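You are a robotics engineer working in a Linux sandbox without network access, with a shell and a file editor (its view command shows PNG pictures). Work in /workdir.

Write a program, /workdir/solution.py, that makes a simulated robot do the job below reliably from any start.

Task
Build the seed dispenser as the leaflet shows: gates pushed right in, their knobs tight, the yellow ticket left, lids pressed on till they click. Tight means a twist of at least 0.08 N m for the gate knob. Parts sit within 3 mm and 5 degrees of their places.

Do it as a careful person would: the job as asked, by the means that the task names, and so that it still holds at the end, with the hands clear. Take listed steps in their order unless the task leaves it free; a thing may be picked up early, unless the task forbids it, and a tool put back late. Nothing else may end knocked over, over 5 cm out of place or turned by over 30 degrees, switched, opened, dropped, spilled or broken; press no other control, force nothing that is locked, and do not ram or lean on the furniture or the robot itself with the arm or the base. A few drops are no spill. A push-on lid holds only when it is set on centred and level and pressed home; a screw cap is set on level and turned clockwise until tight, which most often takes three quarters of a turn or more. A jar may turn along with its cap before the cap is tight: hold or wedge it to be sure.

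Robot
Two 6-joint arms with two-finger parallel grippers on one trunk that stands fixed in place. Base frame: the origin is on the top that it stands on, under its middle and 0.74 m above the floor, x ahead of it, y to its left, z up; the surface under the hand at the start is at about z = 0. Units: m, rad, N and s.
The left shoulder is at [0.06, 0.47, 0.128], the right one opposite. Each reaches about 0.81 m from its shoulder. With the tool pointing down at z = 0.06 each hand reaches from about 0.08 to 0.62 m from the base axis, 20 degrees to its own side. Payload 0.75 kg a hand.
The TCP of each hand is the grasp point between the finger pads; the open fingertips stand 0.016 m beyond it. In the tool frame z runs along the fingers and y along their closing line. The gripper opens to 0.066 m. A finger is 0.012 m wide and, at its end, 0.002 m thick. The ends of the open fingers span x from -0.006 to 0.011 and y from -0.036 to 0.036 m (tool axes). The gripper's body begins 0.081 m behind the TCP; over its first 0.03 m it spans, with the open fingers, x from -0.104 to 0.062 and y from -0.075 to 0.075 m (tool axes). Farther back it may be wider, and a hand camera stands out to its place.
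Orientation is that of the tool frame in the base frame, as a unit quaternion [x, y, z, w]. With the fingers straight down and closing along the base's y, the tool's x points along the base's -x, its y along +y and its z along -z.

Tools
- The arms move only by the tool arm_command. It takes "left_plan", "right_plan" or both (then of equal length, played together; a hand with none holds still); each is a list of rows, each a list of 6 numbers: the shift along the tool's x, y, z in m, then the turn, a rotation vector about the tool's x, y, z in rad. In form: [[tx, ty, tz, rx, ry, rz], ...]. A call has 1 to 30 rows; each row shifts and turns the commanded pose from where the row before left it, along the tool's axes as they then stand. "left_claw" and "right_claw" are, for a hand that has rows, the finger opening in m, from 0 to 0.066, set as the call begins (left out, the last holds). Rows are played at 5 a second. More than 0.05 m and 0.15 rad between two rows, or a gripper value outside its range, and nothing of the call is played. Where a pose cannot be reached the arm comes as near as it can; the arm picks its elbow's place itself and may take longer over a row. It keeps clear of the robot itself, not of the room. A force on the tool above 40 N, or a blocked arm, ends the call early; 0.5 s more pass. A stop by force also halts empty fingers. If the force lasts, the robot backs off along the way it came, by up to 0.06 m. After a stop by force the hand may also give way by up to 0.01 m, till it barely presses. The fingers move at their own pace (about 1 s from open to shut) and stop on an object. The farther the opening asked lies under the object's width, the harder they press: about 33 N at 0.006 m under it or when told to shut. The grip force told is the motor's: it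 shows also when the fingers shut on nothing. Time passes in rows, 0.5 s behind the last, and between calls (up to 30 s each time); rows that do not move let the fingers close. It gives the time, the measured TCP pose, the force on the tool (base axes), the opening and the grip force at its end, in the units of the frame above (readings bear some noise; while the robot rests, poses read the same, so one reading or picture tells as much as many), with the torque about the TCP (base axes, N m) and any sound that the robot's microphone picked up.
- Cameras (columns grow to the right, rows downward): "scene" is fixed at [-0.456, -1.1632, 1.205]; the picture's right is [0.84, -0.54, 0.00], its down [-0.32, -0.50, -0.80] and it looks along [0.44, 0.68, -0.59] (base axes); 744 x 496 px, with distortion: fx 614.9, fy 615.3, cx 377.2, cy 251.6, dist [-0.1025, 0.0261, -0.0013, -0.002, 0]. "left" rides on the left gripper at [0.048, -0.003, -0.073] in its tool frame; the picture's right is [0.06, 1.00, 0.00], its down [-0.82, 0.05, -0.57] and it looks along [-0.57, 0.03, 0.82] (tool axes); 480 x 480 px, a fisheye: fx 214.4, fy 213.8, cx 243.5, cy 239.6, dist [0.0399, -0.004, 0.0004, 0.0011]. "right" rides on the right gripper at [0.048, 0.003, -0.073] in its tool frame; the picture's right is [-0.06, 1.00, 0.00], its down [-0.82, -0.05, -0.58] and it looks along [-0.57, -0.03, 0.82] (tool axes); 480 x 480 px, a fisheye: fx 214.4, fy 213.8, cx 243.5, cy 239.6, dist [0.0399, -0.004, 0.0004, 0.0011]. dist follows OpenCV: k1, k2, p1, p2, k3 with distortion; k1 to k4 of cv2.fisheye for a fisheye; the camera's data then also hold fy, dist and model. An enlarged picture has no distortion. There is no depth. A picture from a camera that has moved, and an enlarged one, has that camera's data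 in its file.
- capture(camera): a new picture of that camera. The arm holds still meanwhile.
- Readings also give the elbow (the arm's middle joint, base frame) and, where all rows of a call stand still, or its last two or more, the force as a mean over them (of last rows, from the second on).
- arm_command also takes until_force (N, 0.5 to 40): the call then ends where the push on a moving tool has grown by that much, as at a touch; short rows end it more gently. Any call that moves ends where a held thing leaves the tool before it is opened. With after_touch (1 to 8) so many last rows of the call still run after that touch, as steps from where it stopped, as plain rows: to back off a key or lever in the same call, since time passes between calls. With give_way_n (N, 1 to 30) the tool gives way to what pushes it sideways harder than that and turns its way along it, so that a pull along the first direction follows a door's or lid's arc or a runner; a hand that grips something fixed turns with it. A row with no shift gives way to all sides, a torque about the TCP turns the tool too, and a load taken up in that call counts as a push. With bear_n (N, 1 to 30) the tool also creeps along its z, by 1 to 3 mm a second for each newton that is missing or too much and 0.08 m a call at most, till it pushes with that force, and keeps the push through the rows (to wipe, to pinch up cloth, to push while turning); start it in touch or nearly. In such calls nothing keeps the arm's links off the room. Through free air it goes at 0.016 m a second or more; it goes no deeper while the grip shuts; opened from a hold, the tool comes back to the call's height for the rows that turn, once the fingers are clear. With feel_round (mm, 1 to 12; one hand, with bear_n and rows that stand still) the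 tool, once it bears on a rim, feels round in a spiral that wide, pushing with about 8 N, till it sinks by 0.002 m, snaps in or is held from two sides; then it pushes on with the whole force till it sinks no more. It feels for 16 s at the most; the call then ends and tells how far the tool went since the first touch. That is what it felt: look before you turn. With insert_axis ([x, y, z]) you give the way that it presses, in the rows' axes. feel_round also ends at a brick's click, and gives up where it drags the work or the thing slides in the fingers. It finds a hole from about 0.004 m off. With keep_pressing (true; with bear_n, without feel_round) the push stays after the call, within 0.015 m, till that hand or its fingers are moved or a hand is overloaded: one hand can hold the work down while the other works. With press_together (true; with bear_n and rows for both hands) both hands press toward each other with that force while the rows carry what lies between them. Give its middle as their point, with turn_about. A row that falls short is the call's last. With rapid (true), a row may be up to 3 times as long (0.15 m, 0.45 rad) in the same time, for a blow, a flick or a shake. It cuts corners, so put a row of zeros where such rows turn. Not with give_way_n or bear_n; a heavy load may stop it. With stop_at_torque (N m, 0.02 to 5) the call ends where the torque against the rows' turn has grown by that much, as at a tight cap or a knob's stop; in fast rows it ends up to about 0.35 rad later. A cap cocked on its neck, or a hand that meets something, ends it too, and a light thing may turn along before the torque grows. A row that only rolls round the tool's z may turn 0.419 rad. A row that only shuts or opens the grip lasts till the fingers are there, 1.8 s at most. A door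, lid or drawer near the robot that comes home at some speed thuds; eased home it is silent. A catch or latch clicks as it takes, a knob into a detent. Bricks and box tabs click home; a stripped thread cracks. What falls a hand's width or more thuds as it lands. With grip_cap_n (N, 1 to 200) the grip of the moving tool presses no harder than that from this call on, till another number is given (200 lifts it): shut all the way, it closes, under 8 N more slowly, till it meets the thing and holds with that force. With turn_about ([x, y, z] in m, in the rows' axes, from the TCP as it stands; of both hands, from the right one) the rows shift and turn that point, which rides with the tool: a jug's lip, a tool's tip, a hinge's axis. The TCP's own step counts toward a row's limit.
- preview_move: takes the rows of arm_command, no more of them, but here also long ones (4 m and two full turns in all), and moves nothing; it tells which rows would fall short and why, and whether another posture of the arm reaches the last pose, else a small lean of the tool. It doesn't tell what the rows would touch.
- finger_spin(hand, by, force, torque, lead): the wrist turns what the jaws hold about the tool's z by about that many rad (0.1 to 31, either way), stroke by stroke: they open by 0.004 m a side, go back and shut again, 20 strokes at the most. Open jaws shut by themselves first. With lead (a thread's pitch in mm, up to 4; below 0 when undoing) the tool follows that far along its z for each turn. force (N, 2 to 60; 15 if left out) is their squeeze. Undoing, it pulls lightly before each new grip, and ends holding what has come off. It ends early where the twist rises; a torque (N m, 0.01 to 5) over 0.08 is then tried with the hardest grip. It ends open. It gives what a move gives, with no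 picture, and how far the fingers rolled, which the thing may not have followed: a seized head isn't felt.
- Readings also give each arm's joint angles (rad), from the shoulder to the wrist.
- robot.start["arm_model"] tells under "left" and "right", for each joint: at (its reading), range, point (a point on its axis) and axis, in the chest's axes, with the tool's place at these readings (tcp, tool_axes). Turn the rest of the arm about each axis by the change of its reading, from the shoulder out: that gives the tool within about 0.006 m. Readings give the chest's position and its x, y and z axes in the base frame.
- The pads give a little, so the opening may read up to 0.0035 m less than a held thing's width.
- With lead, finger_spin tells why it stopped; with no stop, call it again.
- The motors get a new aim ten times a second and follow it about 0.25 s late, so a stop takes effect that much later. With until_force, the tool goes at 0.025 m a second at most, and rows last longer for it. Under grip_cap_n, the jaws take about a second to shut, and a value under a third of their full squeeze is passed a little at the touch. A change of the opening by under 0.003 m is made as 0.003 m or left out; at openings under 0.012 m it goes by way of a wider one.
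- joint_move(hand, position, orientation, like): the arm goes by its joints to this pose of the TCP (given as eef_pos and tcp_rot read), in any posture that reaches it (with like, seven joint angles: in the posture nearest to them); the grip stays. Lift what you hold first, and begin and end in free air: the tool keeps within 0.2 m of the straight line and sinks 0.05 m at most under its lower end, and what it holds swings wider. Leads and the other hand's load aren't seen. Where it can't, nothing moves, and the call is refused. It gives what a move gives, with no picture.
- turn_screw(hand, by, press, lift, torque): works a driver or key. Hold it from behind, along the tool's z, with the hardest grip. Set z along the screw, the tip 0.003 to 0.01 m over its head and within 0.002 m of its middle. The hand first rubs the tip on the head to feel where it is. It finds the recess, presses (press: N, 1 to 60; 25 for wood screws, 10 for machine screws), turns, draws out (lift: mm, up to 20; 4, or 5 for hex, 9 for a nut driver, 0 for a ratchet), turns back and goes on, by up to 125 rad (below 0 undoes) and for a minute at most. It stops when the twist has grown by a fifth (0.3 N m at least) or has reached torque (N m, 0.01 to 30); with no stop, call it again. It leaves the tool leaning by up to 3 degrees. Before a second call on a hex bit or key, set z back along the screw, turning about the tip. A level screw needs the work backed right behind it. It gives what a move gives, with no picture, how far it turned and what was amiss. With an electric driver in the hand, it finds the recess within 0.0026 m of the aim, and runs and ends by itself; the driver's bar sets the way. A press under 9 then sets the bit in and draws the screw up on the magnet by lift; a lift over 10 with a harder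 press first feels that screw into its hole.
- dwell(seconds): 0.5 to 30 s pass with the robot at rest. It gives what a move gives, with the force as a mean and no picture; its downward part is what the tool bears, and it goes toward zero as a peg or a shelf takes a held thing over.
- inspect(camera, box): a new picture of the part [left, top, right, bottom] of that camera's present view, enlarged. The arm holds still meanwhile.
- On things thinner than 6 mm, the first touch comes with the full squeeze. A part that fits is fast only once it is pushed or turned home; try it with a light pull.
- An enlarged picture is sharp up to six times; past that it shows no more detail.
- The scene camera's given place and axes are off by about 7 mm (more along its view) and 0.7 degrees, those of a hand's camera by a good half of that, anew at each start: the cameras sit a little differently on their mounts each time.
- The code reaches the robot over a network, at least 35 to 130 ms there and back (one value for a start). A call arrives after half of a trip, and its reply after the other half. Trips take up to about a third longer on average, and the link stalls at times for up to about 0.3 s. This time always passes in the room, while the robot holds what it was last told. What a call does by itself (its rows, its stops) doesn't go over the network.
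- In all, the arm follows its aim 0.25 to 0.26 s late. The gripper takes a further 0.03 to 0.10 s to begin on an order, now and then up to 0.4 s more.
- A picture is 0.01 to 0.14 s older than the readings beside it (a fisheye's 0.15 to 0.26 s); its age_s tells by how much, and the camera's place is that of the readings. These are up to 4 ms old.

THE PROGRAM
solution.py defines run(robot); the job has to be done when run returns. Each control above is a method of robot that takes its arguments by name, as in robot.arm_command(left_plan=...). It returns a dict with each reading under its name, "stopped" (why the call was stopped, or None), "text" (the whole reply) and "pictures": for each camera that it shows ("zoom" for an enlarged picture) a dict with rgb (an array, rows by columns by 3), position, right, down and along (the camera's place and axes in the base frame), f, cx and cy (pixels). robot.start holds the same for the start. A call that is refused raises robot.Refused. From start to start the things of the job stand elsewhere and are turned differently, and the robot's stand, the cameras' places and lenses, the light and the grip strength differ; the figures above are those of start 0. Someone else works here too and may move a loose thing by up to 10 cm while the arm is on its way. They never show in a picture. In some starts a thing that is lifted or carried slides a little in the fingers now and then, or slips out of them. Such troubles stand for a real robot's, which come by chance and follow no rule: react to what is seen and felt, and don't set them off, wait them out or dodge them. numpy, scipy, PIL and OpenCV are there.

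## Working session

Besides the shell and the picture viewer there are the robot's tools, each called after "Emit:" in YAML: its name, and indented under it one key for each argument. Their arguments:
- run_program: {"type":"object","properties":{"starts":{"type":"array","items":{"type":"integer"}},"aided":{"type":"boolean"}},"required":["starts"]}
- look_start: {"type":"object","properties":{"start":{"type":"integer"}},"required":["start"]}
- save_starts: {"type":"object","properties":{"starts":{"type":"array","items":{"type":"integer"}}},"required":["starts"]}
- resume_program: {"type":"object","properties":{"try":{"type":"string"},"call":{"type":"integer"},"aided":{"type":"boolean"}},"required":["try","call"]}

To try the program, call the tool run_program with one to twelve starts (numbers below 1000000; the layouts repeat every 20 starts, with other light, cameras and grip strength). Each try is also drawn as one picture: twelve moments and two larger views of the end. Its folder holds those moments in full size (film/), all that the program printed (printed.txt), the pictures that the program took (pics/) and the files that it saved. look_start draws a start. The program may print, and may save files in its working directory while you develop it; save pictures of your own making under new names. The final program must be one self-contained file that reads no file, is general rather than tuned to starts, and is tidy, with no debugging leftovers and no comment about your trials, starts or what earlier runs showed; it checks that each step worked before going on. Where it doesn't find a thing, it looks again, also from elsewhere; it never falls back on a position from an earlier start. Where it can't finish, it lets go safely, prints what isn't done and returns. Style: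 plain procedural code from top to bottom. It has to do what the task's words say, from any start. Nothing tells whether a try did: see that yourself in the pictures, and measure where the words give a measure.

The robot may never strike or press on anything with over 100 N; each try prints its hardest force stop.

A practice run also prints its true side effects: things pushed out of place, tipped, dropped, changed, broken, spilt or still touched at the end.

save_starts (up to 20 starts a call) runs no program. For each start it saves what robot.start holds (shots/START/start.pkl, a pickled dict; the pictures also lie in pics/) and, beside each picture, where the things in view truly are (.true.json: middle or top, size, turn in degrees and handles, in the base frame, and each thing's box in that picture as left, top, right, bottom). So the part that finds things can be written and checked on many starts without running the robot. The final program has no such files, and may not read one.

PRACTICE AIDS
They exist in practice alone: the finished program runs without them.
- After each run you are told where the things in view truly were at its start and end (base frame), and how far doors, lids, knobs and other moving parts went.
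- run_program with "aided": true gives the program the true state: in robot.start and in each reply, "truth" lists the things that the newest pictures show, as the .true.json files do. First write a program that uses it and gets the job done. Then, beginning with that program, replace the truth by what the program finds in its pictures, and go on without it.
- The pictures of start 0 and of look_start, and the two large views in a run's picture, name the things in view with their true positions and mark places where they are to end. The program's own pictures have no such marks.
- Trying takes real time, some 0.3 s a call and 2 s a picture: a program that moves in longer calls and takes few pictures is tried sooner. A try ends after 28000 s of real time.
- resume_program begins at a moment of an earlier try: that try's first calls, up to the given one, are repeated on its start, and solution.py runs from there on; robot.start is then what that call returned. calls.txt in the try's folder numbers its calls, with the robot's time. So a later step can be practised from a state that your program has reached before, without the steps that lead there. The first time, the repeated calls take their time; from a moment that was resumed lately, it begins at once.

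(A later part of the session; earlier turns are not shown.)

```bash
cd /workdir && wc -l src/*.py dev/z_dev.py && cat dev/build.sh dev/go.sh && cat src/a_geom.py src/b_parts.py
```

```text
   190 src/a_geom.py
    85 src/b_parts.py
    87 src/c_kin.py
   214 src/d_edge.py
   162 src/e_belief.py
   280 src/f_move.py
   206 src/g_look.py
   191 src/h_find.py
   240 src/i_plan.py
   165 src/j_take.py
   255 src/k_fit.py
    94 src/m_main.py
   130 dev/z_dev.py
  2299 total
#!/bin/bash
# build.sh [dev files...]
cd /workdir/src; cat [a-y]_*.py $(for f in "$@"; do echo /workdir/dev/$f; done) > /workdir/solution.py
#!/bin/bash
# go.sh RUN CALL LAST : dev build that resumes from a checkpoint
if [ "$1" = "-" ]; then ck=None; else ck="'$(ls -d /workdir/runs/$1*|head -1)/ck/$2.pkl'"; fi
echo "def run(robot): steps(robot,$ck,${3:-99})" > /workdir/dev/main.py
/workdir/dev/build.sh z_dev.py main.py; python -m py_compile /workdir/solution.py
from functools import cache
from itertools import islice, product
from types import SimpleNamespace

import cv2
import numpy as np
from scipy.spatial import ConvexHull
from scipy.spatial.transform import Rotation

MM = 0.001
DEG = np.pi / 180


# ---------------------------------------------------------------- poses

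def turn(vector):
    return cv2.Rodrigues(np.array(vector, float))[0]


def pose(x=0.0, y=0.0, z=0.0, yaw=0.0, pitch=0.0, roll=0.0):
    """A 4x4 pose from a place in m and angles in degrees."""
    T = np.eye(4)
    T[:3, :3] = turn([0, 0, yaw * DEG]) @ turn([0, pitch * DEG, 0]) @ turn([roll * DEG, 0, 0])
    T[:3, 3] = x, y, z
    return T


def inv(T):
    U = np.eye(4)
    U[:3, :3] = T[:3, :3].T
    U[:3, 3] = -T[:3, :3].T @ T[:3, 3]
    return U


def carry(T, points):
    return np.asarray(points) @ T[:3, :3].T + T[:3, 3]


def twist(d):
    """The pose made of the shift d[:3] and the rotation vector d[3:]."""
    T = np.eye(4)
    T[:3, :3] = turn(d[3:])
    T[:3, 3] = d[:3]
    return T


def untwist(T):
    sine = 0.5 * np.array([T[2, 1] - T[1, 2], T[0, 2] - T[2, 0], T[1, 0] - T[0, 1]])
    angle = np.arctan2(np.linalg.norm(sine), 0.5 * (np.trace(T[:3, :3]) - 1))
    vector = sine / np.sinc(angle / np.pi) if angle < 3 else Rotation.from_matrix(T[:3, :3]).as_rotvec()
    return np.concatenate([T[:3, 3], vector])


def skew(v):
    return np.array([[0, -v[2], v[1]], [v[2], 0, -v[0]], [-v[1], v[0], 0]])


def adjoint(T):
    """Takes a small motion in the frame T to the same motion in T's parent frame."""
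    A = np.zeros((6, 6))
    A[:3, :3] = A[3:, 3:] = T[:3, :3]
    A[:3, 3:] = skew(T[:3, 3]) @ T[:3, :3]
    return A


def spread(shift, angle):
    """A pose covariance from standard deviations in mm and degrees."""
    return np.diag(np.r_[np.ones(3) * shift * MM, np.ones(3) * angle * DEG] ** 2)


def in_own_axes(T, cov, point):
    """A covariance about a point of the pose T and along the base's axes, told about and along T itself."""
    A = adjoint(inv(T) @ pose(*carry(T, point)))
    return A @ cov @ A.T


def stands(T):
    return T[2, 2] > 0.97


def yaw_of(T):
    return np.degrees(np.arctan2(T[1, 0], T[0, 0]))


# ---------------------------------------------------------------- solid models

def box(x0, x1, y0, y1, z0, z1):
    return [(x, y, z) for x in (x0, x1) for y in (y0, y1) for z in (z0, z1)]


def slab(x, y, dx, dy, z0, z1):
    return box(x - dx / 2, x + dx / 2, y - dy / 2, y + dy / 2, z0, z1)


def prism(outline, z0, z1):
    return [(x, y, z) for x, y in outline for z in (z0, z1)]


def frame(x, y, dx, dy, hx, hy, z0, z1, bevel=0.0):
    """Four walls, dx by dy outside, round a hole of hx by hy whose upper edge may be bevelled."""
    def section(outer, inner):
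        top = [(inner / 2, z1 - bevel), (inner / 2 + bevel, z1)] if bevel else [(inner / 2, z1)]
        return [(inner / 2, z0), (outer / 2, z0), (outer / 2, z1)] + top
    return [[(x + s * a, y + b, z) for a, z in section(dx, hx) for b in (-dy / 2, dy / 2)] for s in (-1, 1)] + \
           [[(x + b, y + s * a, z) for a, z in section(dy, hy) for b in (-dx / 2, dx / 2)] for s in (-1, 1)]


def faces_of(corners):
    planes = []
    for plane in ConvexHull(corners).equations:
        if not any(np.allclose(plane, other, atol=1e-6) for other in planes):
            planes.append(plane)
    return np.array(planes)


def stack_planes(solids):
    planes = [faces_of(corners) for corners in solids]
    most = max(len(p) for p in planes)
    return np.array([np.vstack([p] + [p[:1]] * (most - len(p))) for p in planes])


def build_model(solids, clear=(), spacing=2.0):
    """Points along the creases of a union of convex solids, given by their corners in mm."""
    every = [np.array(s, float) * MM for s in list(solids) + list(clear)]
    planes = stack_planes(every)
    points, tangents = [], []
    for corners in every:
        faces = faces_of(corners)
        on = np.abs(corners @ faces[:, :3].T + faces[:, 3]) < 1e-7
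        for i in range(len(corners)):
            for j in range(i):
                if (on[i] & on[j]).sum() < 2:
                    continue
                way = corners[j] - corners[i]
                length = np.linalg.norm(way)
                count = int(round(length / (spacing * MM)))
                for t in (np.arange(count) + 0.5) / max(count, 1):
                    points.append(corners[i] + t * way)
                    tangents.append(way / length)
    points, tangents = np.array(points), np.array(tangents)
    u = np.cross(tangents, np.eye(3)[np.abs(tangents).argmin(1)])
    u /= np.linalg.norm(u, axis=1, keepdims=True)
    v = np.cross(tangents, u)
    filled = np.zeros(len(points), int)
    for a in (np.arange(24) + 0.5) * np.pi / 12:
        probe = points + 0.1 * MM * (np.cos(a) * u + np.sin(a) * v)
        filled += ((planes[:, :, :3] @ probe.T + planes[:, :, 3:]).max(1) < 0).any(0)
    keep = np.flatnonzero((filled != 12) & (filled < 24))
    cells = np.c_[np.round(points[keep] / (0.5 * MM)), np.round(np.abs(tangents[keep]))]
    keep = keep[np.sort(np.unique(cells, axis=0, return_index=True)[1])]
    corners = np.vstack(every)
    return {"points": points[keep], "tangents": tangents[keep], "opaque": planes[:len(solids)], "planes": planes,
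            "low": corners.min(0), "high": corners.max(0)}


def hidden(points, eye, planes):
    """Which points a set of convex solids hides from the eye."""
    if not len(planes) or not len(points):
        return np.zeros(len(points), bool)
    a = (planes[:, :, :3] @ points.T + planes[:, :, 3:] + 0.05 * MM).astype(np.float32)
    b = (planes[:, :, :3] @ eye + planes[:, :, 3]).astype(np.float32)[:, :, None]
    closing = a - b
    t = a / np.where(np.abs(closing) < 1e-9, -1e-9, closing)
    enter = np.where(closing > 1e-9, t, 0).max(1).clip(0)
    leave = np.where(closing > 1e-9, 1, t).min(1).clip(None, 1)
    return (enter < leave).any(0)


def merge(placed):
    """One model made of several (model, pose) pairs."""
    most = max(m["opaque"].shape[1] for m, T in placed)
    opaque = [np.concatenate([m["opaque"]] + [m["opaque"][:, :1]] * (most - m["opaque"].shape[1]), 1) @ inv(T)
              for m, T in placed]
    points = np.vstack([carry(T, m["points"]) for m, T in placed])
    return {"points": points, "opaque": np.vstack(opaque), "low": points.min(0), "high": points.max(0),
            "tangents": np.vstack([m["tangents"] @ T[:3, :3].T for m, T in placed])}


def corners_of(model):
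    return np.array(box(*np.c_[model["low"], model["high"]].ravel()))


def middle_of(model):
    return (model["low"] + model["high"]) / 2


def radius_of(model):
    return np.linalg.norm(model["high"] - model["low"]) / 2


# ---------------------------------------------------------------- the parts (mm; x away from the front, y left, z up)

def ring(x, radius, count):
    return [(x + radius * np.cos(a), radius * np.sin(a)) for a in np.arange(count) * 2 * np.pi / count]


SIDES = (1, -1)
SHAPES = {
    "foot": [slab(0, 0, 139, 199, 0, 12)] + frame(0, 0, 107, 148, 102, 142, 12, 17)
    + [wall for s in SIDES for wall in frame(0, s * 84, 98.8, 20.8, 90.8, 12.8, 12, 36, 1)],
    "panel": [slab(0, 0, 90, 12, 1, 111) + slab(0, 0, 88, 10, 0, 112)],
    "pan": [slab(0, 0, 100, 140, 0, 4)] + frame(0, 0, 100, 140, 95.6, 135.6, 0, 18),
    "grid": frame(0, 0, 93, 133, 85.5, 126, 0, 13) + [slab(0, k * 21.2, 93, 4, 0, 13) for k in range(-2, 3)],
    "bracket": [box(-49, 49, -26.3, 26.3, 15.5, 30), box(41, 45, -59, 59, 30, 48)]
    + [solid for s in SIDES for solid in (box(s * 18.8, s * 49, -94, 94, 15.5, 30), box(-49, 49, s * 63.7, s * 94, 15.5, 30),
                                          box(-49, 49, s * 74.6, s * 94, 0, 30))],
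    "spout": frame(0, 0, 36, 36, 28, 28, 0, 36) + frame(0, 0, 56, 56, 28, 28, 36, 39.6)
    + frame(0, 0, 56, 56, 28, 28, 45.2, 49) + frame(0, 0, 49, 49, 41, 41, 49, 64, 1)
    + [box(-38, -28, -28, 28, 36, 39.6), box(22, 28, -28, 28, 39.6, 45.2)]
    + [prism([(-38, s * 28), (-38, s * 23), (-34, s * 20.5), (28, s * 20.5), (28, s * 28)], 39.6, 45.2) for s in SIDES],
    "gate": [prism([(x, s * y) for x, y in ((-49, 12), (-39, 20), (46, 20), (49, 17)) for s in SIDES], 0, 3.8),
             slab(-36, 0, 15.7, 15.7, 3.8, 17), prism(ring(-36, 3, 6), 17, 27)],
    "knob": [[(x, y, z) for radius, z in ((13, 0), (12.1, 19)) for x, y in ring(0, radius, 12)]],
    "hopper": frame(-42.6, 0, 9.8, 50, 3.8, 43.8, 88.5, 104, 0.8) + [slab(-42.6, 0, 9.8, 50, 88.5, 90.5)]
    + [[(-22 + k * x, s * y, z) for x, z in ((1.9, 40), (4.9, 40), (4.9, 107), (3.9, 107), (1.9, 105)) for y in (22, 26)]
       for k in SIDES for s in SIDES],
    "pane": [slab(0, 0, 3, 51, 0, 62)],
    "ticket": [slab(0, 0, 3, 43, 0, 45)],
    "lid": [slab(0, 0, 68.5, 50.5, 0, 6.5), slab(0, 0, 75.6, 57.6, 6.5, 8.9), slab(0, 0, 30.3, 6.9, 8.9, 23)],
    "block": [slab(0, 0, 112, 80, 0, 23.6)],
    "rack": [slab(0, 0, 151, 65, 0, 15.7)],
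}
SEE_THROUGH = {"hopper": frame(0, 0, 76, 58, 70, 52, 40, 115) + frame(0, 0, 40, 40, 34, 34, 0, 15.7)
               + [slab(0, 0, 40, 40, 15.7, 15.7)[::2] + slab(0, 0, 76, 58, 40, 40)[::2]]}
MODELS = {kind: build_model(solids, SEE_THROUGH.get(kind, ())) for kind, solids in SHAPES.items()}
# Only the knob's rims show as edges, not its flutes.
MODELS["knob"] = build_model(SHAPES["knob"], spacing=1.0)
RIMS = np.abs(MODELS["knob"]["tangents"][:, 2]) < 0.5
MODELS["knob"].update({key: MODELS["knob"][key][RIMS] for key in ("points", "tangents")})

# What stands in the two holders at the start.
CONTENTS = {
    "block": [("panel 1", pose(0, 0.024, 0.006)), ("panel 2", pose(0, -0.024, 0.006))],
    "rack": [(name, pose(x, 0, 0.006)) for name, x in
             (("ticket 1", -0.06), ("ticket 2", -0.02), ("pane 1", 0.02), ("pane 2", 0.06))],
}

# How a part that has toppled may lie (pitch and roll).
TOPPLED = {"hopper": [(0, 90), (0, -90), (90, 0), (-79, 0), (180, 0)], "spout": [(0, 82), (0, -82), (82, 0), (-68, 0), (180, 0)],
           "knob": [(90, 0)], "panel": [(0, 90), (90, 0)], "pane": [(90, 0)], "ticket": [(90, 0)]}

# The hand in the tool frame. A finger's y counts outward from its tip's face.
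FINGER_LINES = [((8.95, 0, 16), (-1.14, 0, 16)), ((-1.14, 0, 16), (-19.08, 5.02, -36)),
                ((9, 1.38, 16), (14.22, 13.14, -10)), ((8.95, 0, 16), (15.97, 3.88, -20)),
                ((2.8, 1.76, -1.69), (6.25, 3.75, -20)), ((2.8, 1.76, -1.69), (-7.07, 4.57, -30))]
FINGER = [[(x, y, 16.3) for x in (-1.5, 9.3) for y in (0, 1.6)] + [(x, y, -45) for x in (-23, 25) for y in (5.5, 27)],
          box(-24, 28, 6, 28, -81, -45)]
PINCH = pose(-0.004, 0, -0.011)
FINGERS = {s: build_model([np.multiply(solid, (1, s, 1)) for solid in FINGER], spacing=3.5) for s in SIDES}
PALM = build_model([box(-23, 23, -75, 75, -118, -81), box(20, 62, -10, 10, -106, -82), box(-108, -20, -24, 24, -152, -105),
                    box(-30, 30, -36, 36, -230, -118)], spacing=9)
ARM_LINK = build_model([box(-34, 34, -34, 34, 20, 330)], spacing=20)
LEAFLET_STAND = build_model([[(x, y, z) for x, z in ((0, 0), (148, 257), (296, 0)) for y in (-210, 210)]], spacing=6)
POLE = build_model([prism(ring(-4, 52, 12), 0, 45), slab(-4, 0, 72, 72, 45, 105), prism(ring(-4, 34, 6), 105, 1000)], spacing=40)


def kind_of(name):
    return name.split()[0]


def resting_poses(kind):
    """The poses in which a part may lie on the table with its middle over the origin, the upright one first."""
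    poses = [pose(pitch=pitch, roll=roll) @ pose(*-middle_of(MODELS[kind])) for pitch, roll in [(0, 0)] + TOPPLED.get(kind, [])]
    return [pose(0, 0, -carry(T, MODELS[kind]["points"])[:, 2].min()) @ T for T in poses]


def finger_creases(opening):
    """The creases of both fingers that the hand's own camera sees."""
    lines = np.array([np.add(line, (0, opening / MM / 2, 0)) * (1, s, 1) for line in FINGER_LINES for s in SIDES]) * MM
    way = lines[:, 1] - lines[:, 0]
    points = (lines[:, :1] + np.linspace(0.06, 0.97, 20)[:, None] * way[:, None]).reshape(-1, 3)
    return {"points": points, "tangents": np.repeat(way / np.linalg.norm(way, axis=1, keepdims=True), 20, 0),
            "opaque": np.zeros((0, 4, 4)), "low": points.min(0), "high": points.max(0)}
```

```bash
cd /workdir && cat dev/z_dev.py
```

```text
# ================================================================ dev instrumentation
import time, pickle, os, traceback
from PIL import Image
np.set_printoptions(precision=2,suppress=True,linewidth=200)
DEV=SimpleNamespace(calls=0,shots=[],t0=time.time(),cpu0=time.process_time(),moves=[],n=0,verbose=False)
U6=np.array([1e3,1e3,1e3,1/DEG,1/DEG,1/DEG])
class Counted:
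    def __init__(s,r): s.r=r; s.start=r.start; s.Refused=r.Refused
    def __getattr__(s,k):
        f=getattr(s.r,k)
        def g(**a):
            DEV.calls+=1; r=f(**a)
            if k!='inspect':
                extra=[l for l in r['text'].split('\n') if not l.startswith(('clock','left_','right_','chest','left joints','right joints','truth'))]
                if extra: log('   >',k,' | '.join(extra)[:400])
            return r
        return g
import builtins
def log(*a):
    with open('log.txt','a') as f: builtins.print('[%d %.0fs]'%(DEV.calls,state.reply['clock'] if hasattr(state,'reply') else 0),*a,file=f)
def print(*a): log('PRINT',*a);builtins.print('[%d]'%DEV.calls,*a,flush=True)
def show(T): return np.r_[T[:3,3]*1e3,Rotation.from_matrix(T[:3,:3]).as_euler('ZYX',degrees=True)[::-1]]
def draw(view,model,T,label,prior=None):
    im=(255*(view['rgb']/255.)**.75).astype(np.uint8)[::-1,::-1].copy()
    C=where(view['hand']+' camera') if 'eye0' not in view else view['eye0']
    for P,col in ((prior,(0,255,255)),(T,(255,0,0))):
        if P is None: continue
        s=sight(view,model,inv(C)@P)
        for x,y in np.round(479-s['uv']).astype(int)[::1 if P is T else 4]: im[y,x]=col
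    cv2.putText(im,label,(3,14),0,.45,(255,0,255),1)
    DEV.n+=1;os.makedirs('ov',exist_ok=True);Image.fromarray(im).save('ov/%04d_%d.jpg'%(DEV.n,DEV.calls),quality=92)
_accept=accept
def accept(view,name,found,floor,centre):
    d=untwist(inv(where(name))@found['pose']);sd=np.sqrt(np.diag(relative(name,view['hand']+' camera')[1]))
    log('  accept #%d'%DEV.n,view['hand'][0],name,'m=%.2f n=%d'%(found['match'],found['count']),'d',(d*U6).round(1),'sd',(sd*U6).round(1))
    _accept(view,name,found,floor,centre)
_sense=sense
def sense(view,names,*a,**k):
    DEV.last=None;m=_sense(view,names,*a,**k)
    if not m: log('  NO MATCH #%d'%DEV.n,view['hand'][0],names[:2],DEV.last)
    return m
_fit_in=fit_in
def fit_in(view,model,T,cov,blockers,start=None):
    f=_fit_in(view,model,T,cov,blockers,start)
    DEV.last=(round(f['match'],2),f['count'])
    if not getattr(DEV,'quiet',0) and start is not T: draw(view,model,f['pose'],'%d %s m=%.2f n=%d'%(DEV.n+1,view['hand'],f['match'],f['count']),T)
    return f
_guesses=guesses
def guesses(view,model,*a):
    DEV.quiet=1;r=_guesses(view,model,*a);DEV.quiet=0
    log('  guesses',['%.2f/%.2f@%d,%d,%d'%(f['match'],f['merit'],*show(f['pose'])[[0,1,5]]) for f in r])
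    if r: draw(view,model,r[0]['pose'],'%d sweep %.2f'%(DEV.n+1,r[0]['match']))
    return r
_send=send
def send(hand,path,*a,**k):
    q0=state.q[hand];_send(hand,path,*a,**k)
    if DEV.verbose and hand=='left' and DEV.verbose[0] in state.parent:
        s=DEV.verbose
        if state.parent[s[0]]==hand and not getattr(DEV,'screw',0): o=offset_from(*s);log('    mv go %.1f aside %s turn %s F %s M %s e %s op %.1f'%(o[0]*1e3,(o[1]*1e3).round(1),(o[2]/DEG).round(1),state.reply[hand+'_force'],state.reply[hand+'_moment'],((state.aim[hand]-state.q[hand])/DEG).round(1),opening_of(hand)*1e3))
    DEV.moves.append((DEV.calls,hand,q0,state.q[hand],state.aim[hand],state.reply[hand+'_force'],state.reply[hand+'_moment']))
def report():
    for n in state.slot:
        if n=='probe': continue
        v=state.value[n];sd=np.sqrt(np.diag(state.cov)[state.slot[n]])
        if v.ndim==1: print('  ',n.ljust(14),v/DEG,sd/DEG)
        else: print('  ',n.ljust(14),str(state.parent[n]).ljust(9),show(v).round(1),(sd*U6).round(1))
def checkpoint(tag):
    os.makedirs('ck',exist_ok=True)
    pickle.dump({k:v for k,v in vars(state).items() if k!='robot'},open('ck/%d.pkl'%DEV.calls,'wb'))
    log('CHECKPOINT',tag,'call',DEV.calls,'real %.0f cpu %.0f'%(time.time()-DEV.t0,time.process_time()-DEV.cpu0))
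def restore(robot,path):
    vars(state).update(pickle.load(open(path,'rb')));state.robot=robot
    for k,v in dict(way={h:np.zeros(6) for h in HANDS},droop={h:np.zeros(6) for h in HANDS},furniture=[(POLE,np.eye(4))],astray=set(),unsure=set(),clicked=False,grip={},doubts=[],tickets={1:'ticket 1',-1:'ticket 2'}).items(): vars(state).setdefault(k,v)
    state.furniture[0]=(POLE,np.eye(4))
    if not state.mounted: state.mounted={('foot',0):'foot'}
    for (k,s),n in state.mounted.items():
        if k in('bracket','spout'): state.value[n]=seat_for(k,s).pose
    for h in HANDS:
        for n in held_in(h): loosen(n,spread(1.5,1.5))
    DEV.calls=int(os.path.basename(path)[:-4]);note(robot.start)
def finish():
    pickle.dump(DEV.moves,open('moves.pkl','wb'));print('END mounted',len(state.mounted)-1,'real %.0f cpu %.0f'%(time.time()-DEV.t0,time.process_time()-DEV.cpu0))
def wrap(fname,before=None,after=None):
    f=globals()[fname]
    def g(*a,**k):
        if before: before(*a,**k)
        r=f(*a,**k)
        if after: after(r,*a,**k)
        return r
    globals()[fname]=g
def gdesc(g):
    T=g.tool@inv(PINCH);return 'grip %s yaw %d tilt %d'%((T[:3,3]*1e3).round(),round(np.degrees(np.arctan2(T[1,1],T[0,1]))-90+180)%360-180,round(np.degrees(np.arccos(-T[2,2]))))
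def osum(name,seat):
    o=offset_from(name,seat);return 'go %.1f aside %s turn %s'%(o[0]*1e3,(o[1]*1e3).round(1),(o[2]/DEG).round(1))
wrap('grasp',lambda h,n,g,t:log('GRASP',h,n,gdesc(g),show(where(n)).round()),lambda r,h,n,g,t:log('  opening %.1f'%(opening_of(h)*1e3),'grip',state.reply[h+'_gripper_force']))
wrap('check_held',None,lambda r,h,n:log('  in hand',show(PINCH@state.value[n]@state.grip[h].tool@inv(PINCH)).round(1)))
wrap('put_down',lambda h,n,T:log('PUT',h,n,show(T).round()))
def _inst(h,n,s): DEV.verbose=(n,s);checkpoint('holding '+n)
wrap('install',_inst)
wrap('look_at_joint',None,lambda r,n,s:log('  LOOK',n,r,osum(n,s)))
wrap('has_entered',None,lambda r,n,s:log('ENTER',n,r,osum(n,s)) if is_near(n,s) else 0)
wrap('mount',lambda s:log('STEP',s.kind,s.side),lambda r,s:checkpoint('done %s %d'%(s.kind,s.side)))
wrap('survey',None,lambda r:(log('TICKETS',state.tickets),checkpoint('survey')))
wrap('sits_right',None,lambda r,n,s,*a:log('  SITS',n,r,a,'proud %.1f'%(1e3*((carry(inv(short_of(s,0))@where(n),corners_of(MODELS[kind_of(n)]))-corners_of(MODELS[kind_of(n)]))@s.out).max()),osum(n,s)))
def _scr(*a): DEV.screw=1
def _scr2(*a): DEV.screw=0
wrap('screw_on',_scr,_scr2)
wrap('roll',None,lambda r,h,a,s,**k:log('    roll %.2f'%a,r,osum(*DEV.verbose),'Mz',state.reply[h+'_moment'][2]) if a>0 else 0)
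def _ph(v,*a,**k):
    os.makedirs('ph',exist_ok=True)
    pickle.dump(({k:v for k,v in vars(state).items() if k not in('robot','reply')},{k:x for k,x in state.reply.items() if k!='pictures'},{k:x for k,x in v.items() if k not in('tone',)}),open('ph/%d.pkl'%DEV.calls,'wb'))
wrap('photograph',None,_ph)
def _bel(n,p,v,c):
    if n in state.things and state.parent.get(n)==p and p is not None and getattr(DEV,'tog',0): log('  SHIFTED',n,(untwist(inv(state.value[n])@v)*U6).round(1))
wrap('believe',_bel)
def _t1(*a): DEV.tog=1
def _t0(*a): DEV.tog=0
wrap('sense_together',_t1,_t0)
wrap('recover',lambda *a:(log('RECOVER',{h:(held_in(h),opening_of(h)) for h in HANDS},state.astray),checkpoint('trouble')))
wrap('search',None,lambda r,n,a,*k:log('SEARCH',n,show(a)[[0,1,5]].round(),'left',r))
_run,_start_beliefs,_survey=run,start_beliefs,survey
def steps(robot,ck,last=99):
    robot=Counted(robot)
    globals()['LEAFLET']=LEAFLET[:last] if isinstance(last,int) else last
    if ck:
        globals()['start_beliefs']=lambda r:restore(r,ck)
        globals()['survey']=lambda:recover() if getattr(DEV,'rec',0) else None
    try: _run(robot)
    except Exception as e: log(traceback.format_exc());print('ENDED BY',repr(e))
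    finish()
```

```bash
cd /workdir && cat src/c_kin.py src/d_edge.py src/e_belief.py
```

```text
# ---------------------------------------------------------------- the arms' kinematics

HANDS = ("left", "right")
SHOULDER = {"left": np.array([0.06, 0.47, 0.128]), "right": np.array([0.06, -0.47, 0.128])}
MIRROR = {"left": np.array([-1, 1, 1, -1, 1, -1]), "right": np.ones(6)}
UPPER_ARM, FOREARM, WRIST = np.array([0.05955, 0, 0.3]), 0.3, 0.1997
LINKS = np.array([[0, 0, 0], [0, 0, 0], UPPER_ARM, [0, 0, FOREARM], [0, 0, 0], [0, 0, 0]])
AXES = np.eye(3)[[2, 1, 1, 2, 1, 2]]
LOWEST = np.array([-2.95, -1.75, 0.45, -2.95, -1.75, -2.95])
HIGHEST = np.array([2.95, 1.17, 2.9, 2.95, 2.14, 2.95])


def arm_frames(hand, q):
    """The tool's pose at the joint angles q, and the place and axis of each joint."""
    R, at = np.eye(3), SHOULDER[hand]
    places, axes = [], []
    for link, axis, sign, angle in zip(LINKS, AXES, MIRROR[hand], q):
        at = at + R @ link
        places.append(at)
        axes.append(R @ axis * sign)
        R = R @ turn(axis * sign * angle)
    T = np.eye(4)
    T[:3, :3], T[:3, 3] = R, at + WRIST * R[:, 2]
    return T, np.array(places), np.array(axes)


def tool_at(hand, q):
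    return arm_frames(hand, q)[0]


def jacobian(hand, q):
    """How the tool moves (base axes) with each joint."""
    T, places, axes = arm_frames(hand, q)
    return np.vstack([np.cross(axes, T[:3, 3] - places).T, axes.T])


def postures(hand, T):
    """The joint angles that put the tool at each of the poses T with the wrist bent down; nan where there are none."""
    x, y, z = (T[:, :3, 3] - WRIST * T[:, :3, 2] - SHOULDER[hand]).T
    upper, lean = np.linalg.norm(UPPER_ARM), np.arctan2(UPPER_ARM[0], UPPER_ARM[2])
    cosine = (x * x + y * y + z * z - upper ** 2 - FOREARM ** 2) / (2 * upper * FOREARM)
    bend, waist = np.arccos(cosine.clip(-1, 1)), np.arctan2(y, x)
    shoulder = np.arctan2(np.hypot(x, y), z) - np.arctan2(FOREARM * np.sin(bend), upper + FOREARM * cosine) - lean
    c, s, down, out = np.cos(waist), np.sin(waist), np.cos(shoulder + bend + lean), np.sin(shoulder + bend + lean)
    M = np.array([[c * down, s * down, -out], [-s, c, 0 * c], [c * out, s * out, down]]).transpose(2, 0, 1) @ T[:, :3, :3]
    q = MIRROR[hand] * np.array([waist, shoulder, bend + lean, np.arctan2(M[:, 1, 2], M[:, 0, 2]),
                                 np.arccos(M[:, 2, 2].clip(-1, 1)), np.arctan2(M[:, 2, 1], -M[:, 2, 0])]).T
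    q[(np.abs(cosine) > 1) | (q < LOWEST).any(1) | (q > HIGHEST).any(1) | (q[:, 4] < 0.25)] = np.nan
    return q


def joints_for(hand, T):
    q = postures(hand, T[None])[0]
    return None if np.isnan(q[0]) else q


def read_joints(reply, hand):
    """The joint angles of a reply, refined by its finer reading of the tool's place."""
    q = np.array(reply[hand + "_joint angles"])[[0, 1, 3, 4, 5, 6]]
    J = jacobian(hand, q)[:3]
    miss = reply[hand + "_eef_pos"] - tool_at(hand, q)[:3, 3]
    return q + J.T @ np.linalg.solve(J @ J.T + 0.01 * np.eye(3), miss)


def camera_pose(picture):
    u, _, v = np.linalg.svd(np.c_[picture["right"], picture["down"], picture["along"]])
    C = np.eye(4)
    C[:3, :3], C[:3, 3] = u @ v, picture["position"]
    return C


def pointing(x, y, z, yaw=0.0, tilt=0.0):
    """A tool pose with the fingers down, closing along y and the camera in front, turned by yaw and
    then tilted about the closing line so that the fingers point away from the camera's side."""
    return pose(x, y, z, yaw, 180 - tilt)


def weight_on_joints(hand, q):
    """Roughly the torque that the arm's own weight puts on each joint."""
    T, places, axes = arm_frames(hand, q)
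    torque = np.zeros(6)
    for weight, at, joints in ((8, places[1:3].mean(0), 2), (7, places[2:4].mean(0), 3), (9, places[3] + 0.07 * T[:3, 2], 6)):
        arm = at - places[:joints]
        torque[:joints] += weight * (arm[:, 0] * axes[:joints, 1] - arm[:, 1] * axes[:joints, 0])
    return torque


# ---------------------------------------------------------------- fitting models to pictures

def project(view, points):
    return points[..., :2] / points[..., 2:] * view["f"] + [view["cx"], view["cy"]]


def prepare(picture):
    """Adds the picture's tones, stretched in the shadows, and the grain of their slopes."""
    view = dict(picture)
    view["tone"] = cv2.GaussianBlur(np.log(picture["rgb"].astype(np.float32) + 40), (0, 0), 0.7)
    slope = np.linalg.norm(view["tone"][:, 2:] - view["tone"][:, :-2], axis=2) / 2
    view["grain"] = max(0.003, float(np.median(slope)))
    return view


def sight(view, model, T, blockers=(), margin=3):
    """The model's visible crease points at the pose T (camera frame), with their picture normals and
    how far they move along these for a small motion of the model."""
    X = carry(T, model["points"])
    X[:, 2] = X[:, 2].clip(0.005)
    uv = project(view, X)
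    size = view["rgb"].shape[1::-1]
    index = np.flatnonzero((X[:, 2] > 0.01) & (uv > margin).all(1) & (uv < np.subtract(size, margin + 1)).all(1))
    index = index[~hidden(model["points"][index], inv(T)[:3, 3], model["opaque"])]
    for other, U in blockers:
        back = inv(U)
        index = index[~hidden(carry(back, X[index]), back[:3, 3], other["opaque"])]
    X, uv = X[index], uv[index]
    way = model["tangents"][index] @ T[:3, :3].T
    flat = way[:, :2] - X[:, :2] / X[:, 2:] * way[:, 2:]
    length = np.linalg.norm(flat, axis=1) + 1e-9
    normal = np.c_[-flat[:, 1], flat[:, 0]] / length[:, None]
    pull = np.c_[normal, -(normal * X[:, :2]).sum(1) / X[:, 2]] * (view["f"] / X[:, 2:]) @ T[:3, :3]
    return {"index": index, "uv": uv, "normal": normal, "weight": length.clip(0, 1),
            "J": np.c_[pull, np.cross(model["points"][index], pull)]}


def edges_along(view, uv, normal, reach):
    """For each point, the strength (0 to 1) and exact offset of the picture's edges along its normal."""
    steps = np.arange(-reach - 2, reach + 3, dtype=np.float32)
    side = np.c_[normal[:, 1], -normal[:, 0]]
    slopes = []
    for aside in (-3, -1.5, 0, 1.5, 3):
        at = (uv + aside * side)[:, None, :] + steps[None, :, None] * normal[:, None, :]
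        line = cv2.remap(view["tone"], at.astype(np.float32), None, cv2.INTER_LINEAR, borderMode=cv2.BORDER_REPLICATE)
        slopes.append((line[:, 2:] - line[:, :-2]) / 2)
    slope = np.linalg.norm(sum(slopes), axis=2) / 5
    uneven = np.linalg.norm(slopes[0] + slopes[1] - slopes[3] - slopes[4], axis=2) / 4
    before, here, after = slope[:, :-2], slope[:, 1:-1], slope[:, 2:]
    clean = (here - uneven[:, 1:-1] - 0.5 * view["grain"]).clip(0)
    strength = np.where((here > before) & (here >= after), clean ** 2 / (clean ** 2 + (3 * view["grain"]) ** 2), 0)
    strength *= 0.6 + 0.4 * here / (here + 0.1)
    if "unexplained" in view:
        at = uv[:, None, :] + steps[None, 2:-2, None] * normal[:, None, :]
        strength *= cv2.remap(view["unexplained"], at.astype(np.float32), None, cv2.INTER_LINEAR)
    offset = steps[2:-2] + (0.5 * (after - before) / np.maximum(2 * here - before - after, 1e-6)).clip(-0.5, 0.5)
    return strength, offset


def gather(views, model, T, blockers):
    """sight() for several views, whose entry 'eye' is the camera's pose in the frame of T."""
    return [sight(v, model, inv(v["eye"]) @ T, [(m, inv(v["eye"]) @ U) for m, U in blockers]) for v in views]


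def measure(views, seen, reach):
    found = [edges_along(v, s["uv"], s["normal"], reach) for v, s in zip(views, seen) if len(s["uv"])]
    weight = np.concatenate([s["weight"] for s in seen])
    return np.vstack([f[0] for f in found]) * weight[:, None], np.vstack([f[1] for f in found]), weight


def attraction(strength, offset, width):
    """For each place along a point's normal: how well the best edge nearby suits, and where it is."""
    span = int(2.5 * width) + 1
    size = strength.shape[1]
    padded = np.pad(strength, ((0, 0), (span, span)))
    where = np.pad(offset, ((0, 0), (span, span)))
    best, power, target = np.zeros_like(strength), np.zeros_like(strength), np.zeros_like(offset)
    for k in range(2 * span + 1):
        value = padded[:, k:k + size] * np.float32(np.exp(-0.5 * ((k - span) / width) ** 2))
        better = value > best
        best = np.where(better, value, best)
        power = np.where(better, padded[:, k:k + size], power)
        target = np.where(better, where[:, k:k + size], target)
    return power, target


def settle(A, strength, offset, z, widths, keep, centre=0):
    """Moves many guesses z (whitened pose changes) to their nearest fits; the best come first."""
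    rows = np.arange(len(A))
    reach = strength.shape[1] // 2
    outer = (A[:, :, None] * A[:, None, :]).reshape(len(A), -1)
    share = min(1.0, 60 / len(A))
    for width, count in zip(widths, keep):
        power, target = attraction(strength, offset, width)
        for step in range(5):
            s = z @ A.T
            cell = np.rint(s + reach).astype(int).clip(0, 2 * reach)
            aim = target[rows, cell]
            w = power[rows, cell] * np.exp(-0.5 * ((aim - s) / width) ** 2) * share
            score = w.sum(1) - 0.25 * ((z + centre) ** 2).sum(1)
            if step in (0, 4):
                order = np.argsort(-score)[:count]
                z, w, aim, score = z[order], w[order], aim[order], score[order]
            if step < 4:
                w = w / width ** 2
                H = (w @ outer).reshape(len(z), A.shape[1], -1) + np.eye(A.shape[1])
                z = np.linalg.solve(H, ((w * aim) @ A - centre)[:, :, None])[:, :, 0]
    return z, score, H[0]


def polish(views, model, T, prior, root, blockers):
    """The nearest fit to T, its covariance, and how much of the model it finds in the pictures."""
    for widths in ((2.0, 1.2), (1.0, 0.7)):
        seen = gather(views, model, T, blockers)
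        J = np.vstack([s["J"] for s in seen])
        if len(J) < 12:
            return {"pose": T, "cov": root @ root.T, "match": 0.0, "score": 0.0, "count": len(J)}
        strength, offset, weight = measure(views, seen, 6)
        centre = np.linalg.solve(root, untwist(inv(prior) @ T))
        z, score, H = settle(J @ root, strength, offset, np.zeros((1, 6)), widths, (1, 1), centre)
        T = T @ twist(root @ z[0])
    near = (strength * np.exp(-0.5 * (offset - (J @ root @ z[0])[:, None]) ** 2)).max(1)
    match = near.sum() / weight.sum()
    return {"pose": T, "cov": root @ np.linalg.inv(H) @ root.T, "match": match, "count": len(J),
            "score": 60 * match - 0.25 * ((centre + z[0]) ** 2).sum()}


def fit(views, model, prior, cov, blockers=()):
    """The model's pose that suits the pictures best, near a prior pose with the covariance cov (model axes)."""
    root = np.linalg.cholesky(cov + 1e-12 * np.eye(6))
    seen = gather(views, model, prior, blockers)
    total = sum(len(s["uv"]) for s in seen)
    if total < 12:
        return {"pose": prior, "cov": cov, "match": 0.0, "score": 0.0, "count": total}
    dice = np.random.default_rng(0)
    for s in seen:
        chosen = dice.random(len(s["uv"])) < 400 / total
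        s.update({key: value[chosen] for key, value in s.items()})
    A = np.vstack([s["J"] for s in seen]) @ root
    blur = np.percentile(np.linalg.norm(A, axis=1), 80)
    strength, offset, _ = measure(views, seen, int(np.clip(3 * blur, 6, 90)))
    width = float(np.clip(blur / 5, 1.5, 5))
    z = dice.normal(size=(5000 if blur > 4 else 300, 6)) * 1.2
    z[0] = 0
    z = settle(A.astype(np.float32), strength, offset, z.astype(np.float32), (width, 0.6 * width + 0.4, 1.2), (300, 100, 60))[0]
    starts = []
    for guess in z:
        if len(starts) < 3 and all(np.sqrt(np.mean((A @ (guess - other)) ** 2)) > 1.5 for other in starts):
            starts.append(guess)
    fits = [polish(views, model, prior @ twist(root @ guess), prior, root, blockers) for guess in starts]
    return max(fits, key=lambda f: f["score"])


def edge_maps(view, cell):
    """For eight directions, how near each place of the picture lies to an edge that runs that way.
    The maps are coarser than the picture by the factor cell."""
    shrink = max(1.0, cell / 2.5)
    tone = view["tone"]
    if shrink > 1:
        tone = cv2.resize(tone, None, fx=1 / shrink, fy=1 / shrink, interpolation=cv2.INTER_AREA)
    gx, gy = cv2.Sobel(tone, cv2.CV_32F, 1, 0, scale=0.125), cv2.Sobel(tone, cv2.CV_32F, 0, 1, scale=0.125)
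    xx, yy, xy = [cv2.GaussianBlur(p.sum(2), (0, 0), 0.8) for p in (gx * gx, gy * gy, gx * gy)]
    power = np.hypot(xx - yy, 2 * xy)
    angle = 0.5 * np.arctan2(2 * xy, xx - yy)
    strength = power / (power + max(0.025, 4 * view["grain"]) ** 2)
    if "unexplained" in view:
        strength *= cv2.resize(view["unexplained"], strength.shape[::-1], interpolation=cv2.INTER_AREA)
    radius = cell / shrink
    disc = cv2.getStructuringElement(cv2.MORPH_ELLIPSE, (2 * int(0.5 * radius + 0.5) + 1,) * 2)
    maps = []
    for k in range(8):
        near = cv2.dilate(strength * np.cos(angle - k * np.pi / 8) ** 16, disc)
        near = cv2.GaussianBlur(near, (0, 0), 0.6 * radius) - 0.6 * cv2.GaussianBlur(near, (0, 0), 4 * radius)
        maps.append(np.pad(near[1:-1, 1:-1], 1))
    return np.array(maps), shrink


def sweep(view, model, around, reach, turn, step):
    """Yields likely poses of a model, the best first, that is shifted by up to reach (along x and y) and
    turned by up to turn degrees from the pose around, staying on its level."""
    back = inv(view["eye"])
    middle = carry(around, middle_of(model))
    depth = max(0.05, carry(back, middle * [1, 1, 0.5])[2])
    maps, shrink = edge_maps(view, step * view["f"] / depth)
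    rows, columns = maps.shape[1:]
    grid = np.stack(np.meshgrid(*[np.arange(-r, r + step / 2, step) for r in np.ones(2) * reach]), -1)
    shifts = (grid.reshape(-1, 2) @ back[:3, :2].T).astype(np.float32)
    radius = np.percentile(np.linalg.norm((carry(around, model["points"]) - middle)[:, :2], axis=1), 80)
    count = int(np.ceil(turn * DEG * radius / (1.3 * step)))
    found = []
    wide = dict(view, f=1.0, cx=50.0, cy=50.0, rgb=np.empty((100, 100, 0)))
    for yaw in np.linspace(-turn, turn, 2 * count + 1):
        T = pose(*middle, yaw) @ pose(*-middle) @ around
        seen = sight(wide, model, back @ T)
        usable = np.flatnonzero(seen["weight"] > 0.4)
        if len(usable) < 8:
            continue
        chosen = usable[np.linspace(0, len(usable) - 1, min(len(usable), 130)).astype(int)]
        layer = np.rint(np.arctan2(seen["normal"][chosen, 1], seen["normal"][chosen, 0]) * 8 / np.pi).astype(int) % 8
        X = carry(back @ T, model["points"][seen["index"][chosen]]).astype(np.float32)
        scale = np.float32(view["f"] / shrink) / (X[:, 2:] + shifts[:, 2]).clip(0.01)
        u = ((X[:, :1] + shifts[:, 0]) * scale + np.float32((view["cx"] + 0.5) / shrink)).clip(0, columns - 1)
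        v = ((X[:, 1:2] + shifts[:, 1]) * scale + np.float32((view["cy"] + 0.5) / shrink)).clip(0, rows - 1)
        cells = (layer[:, None].astype(np.int32) * rows + v.astype(np.int32)) * columns + u.astype(np.int32)
        score = maps.ravel()[cells].mean(0).reshape(grid.shape[:2])
        for i, j in np.argwhere((score == cv2.dilate(score, np.ones((5, 5)))) & (score > 0.4 * score.max())):
            found.append((score[i, j], pose(*grid[i, j]) @ T))
    best = []
    for score, T in sorted(found, key=lambda f: -f[0])[:600]:
        if all(np.linalg.norm(untwist(inv(T) @ other) * [1, 1, 1, radius, radius, radius]) > 3 * step for other in best):
            best.append(T)
            yield T


# ---------------------------------------------------------------- what is known about where things are
#
# One Kalman filter holds the arms' errors, the cameras' places and every part's pose in the frame of what
# carries it (the table, a hand or another part). Each entry has six uncertain numbers.

state = SimpleNamespace()
DRIFT = spread(0.8, 0.25)


class Trouble(Exception):
    """A step did not go as it should. After the message come the names of things that have gone astray."""


def believe(name, parent, value, cov):
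    """Starts a new estimate, independent of all others."""
    if name not in state.slot:
        state.slot[name] = slice(len(state.cov), len(state.cov) + 6)
        state.cov = np.pad(state.cov, (0, 6))
    slot = state.slot[name]
    state.cov[slot, :] = state.cov[:, slot] = 0
    state.cov[slot, slot] = cov
    state.value[name], state.parent[name] = value, parent


def loosen(name, cov):
    state.cov[state.slot[name], state.slot[name]] += cov


def start_beliefs(robot):
    state.robot, state.reply = robot, robot.start
    state.slot, state.value, state.parent, state.cov = {}, {}, {}, np.zeros((0, 0))
    state.q, state.aim, state.looked_from, state.way, state.droop, state.grip = {}, {}, {}, {}, {}, {}
    state.unsure, state.astray, state.doubts, state.clicked = set(HANDS), set(), [], False
    state.parked = {hand: False for hand in HANDS}
    state.things, state.mounted, state.furniture = [], {("foot", 0): "foot"}, [(POLE, np.eye(4))]
    state.lens = {hand: {key: robot.start["pictures"][hand][key] for key in ("f", "fy", "cx", "cy", "dist")} for hand in HANDS}
    for hand in HANDS:
        state.q[hand] = state.aim[hand] = state.looked_from[hand] = read_joints(robot.start, hand)
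        state.way[hand] = state.droop[hand] = np.zeros(6)
        mount = inv(tool_at(hand, state.q[hand])) @ camera_pose(robot.start["pictures"][hand])
        believe(hand + " offsets", None, np.zeros(6), np.eye(6) * (1.5 * DEG) ** 2)
        believe(hand + " sag", None, np.zeros(6), np.diag(np.array([0.01, 0.25, 0.35, 1, 1, 0.01]) * DEG) ** 2)
        believe(hand + " base", None, pose(*SHOULDER[hand]), spread(2, 0.3))
        believe(hand + " drift", None, np.eye(4), DRIFT)
        believe(hand + " camera", hand, mount, spread(3.5, 0.6))
        believe(hand + " fingers", hand, np.eye(4), spread((2, 0.3, 1), (0.3, 1, 0.3)))
    refresh()


def true_tool(hand, q):
    """Where the tool truly is when the joints read q."""
    T = tool_at(hand, q + state.value[hand + " offsets"] + state.value[hand + " sag"] * weight_on_joints(hand, q))
    T[:3, 3] -= SHOULDER[hand]
    return state.value[hand + " base"] @ T @ state.value[hand + " drift"]


def where(name):
    """A thing's believed pose in the base frame."""
    if name is None:
        return np.eye(4)
    if name in HANDS:
        return state.tool[name]
    return where(state.parent[name]) @ state.value[name]


def refresh():
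    state.tool = {hand: true_tool(hand, state.q[hand]) for hand in HANDS}


def dependence(name):
    """How a thing's pose (as a motion in the base frame) depends on the filter's numbers."""
    if name is None:
        return np.zeros((6, len(state.cov)))
    if name not in HANDS:
        J = dependence(state.parent[name])
        J[:, state.slot[name]] = adjoint(where(name))
        return J
    J = dependence(None)
    _, places, axes = arm_frames(name, state.q[name])
    J[:, state.slot[name + " offsets"]] = np.vstack([np.cross(places, axes).T, axes.T])
    J[:, state.slot[name + " sag"]] = J[:, state.slot[name + " offsets"]] * weight_on_joints(name, state.q[name])
    J[:, state.slot[name + " base"]] = adjoint(state.value[name + " base"])
    J[:, state.slot[name + " drift"]] = adjoint(where(name))
    return J


def relative(name, other):
    """How a thing's pose against another's depends on the filter's numbers, and its covariance (own axes)."""
    H = adjoint(inv(where(name))) @ (dependence(name) - dependence(other))
    return H, H @ state.cov @ H.T


def let_drift():
    """What is left of an arm's error after calibration changes as the arm moves."""
    for hand in HANDS:
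        moved = np.linalg.norm((state.q[hand] - state.looked_from[hand]) * [1, 1, 1, 0.6, 0.6, 0.4])
        if moved < 1e-3:
            continue
        kept = 0.99 * np.exp(-0.5 * (moved / 0.35) ** 2)
        name = hand + " drift"
        state.value[name] = twist(kept * untwist(state.value[name]))
        state.cov[state.slot[name], :] *= kept
        state.cov[:, state.slot[name]] *= kept
        loosen(name, (1 - kept ** 2) * DRIFT)
        state.looked_from[hand] = state.q[hand]
    refresh()


def absorb(H, information, pull):
    """Takes in a measurement of H times the filter's numbers, given as its information matrix and vector."""
    PH = state.cov @ H.T
    gain = PH @ np.linalg.inv(np.eye(6) + information @ H @ PH)
    change = gain @ pull
    state.cov -= gain @ information @ PH.T
    state.cov = (state.cov + state.cov.T) / 2
    for name, slot in state.slot.items():
        value = state.value[name]
        state.value[name] = value + change[slot] if value.ndim == 1 else value @ twist(change[slot])
    refresh()


def carried_by(name, carrier):
    while name is not None and name != carrier:
        name = state.parent.get(name)
    return name == carrier


def held_in(hand):
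    return [name for name in state.things if state.parent[name] == hand]


def opening_of(hand):
    return state.reply[hand + "_opening"]


def hand_bodies(T, opening):
    return [(FINGERS[s], T @ pose(0, s * opening / 2)) for s in SIDES] + [(PALM, T)]


def link_bodies(hand, q):
    _, places, axes = arm_frames(hand, q)
    bodies = []
    for start, end in ((places[1], places[2]), (places[2], places[3])):
        along = (end - start) / np.linalg.norm(end - start)
        T = pose(*start)
        T[:3, :3] = np.c_[np.cross(axes[1], along), axes[1], along]
        bodies.append((ARM_LINK, T))
    return bodies


def arm_bodies(hand):
    return hand_bodies(where(hand), opening_of(hand)) + link_bodies(hand, state.q[hand])


def thing_bodies(but=()):
    return [(MODELS[kind_of(name)], where(name)) for name in state.things if name not in but]


def other_hand(hand):
    return HANDS[1 - HANDS.index(hand)]
```

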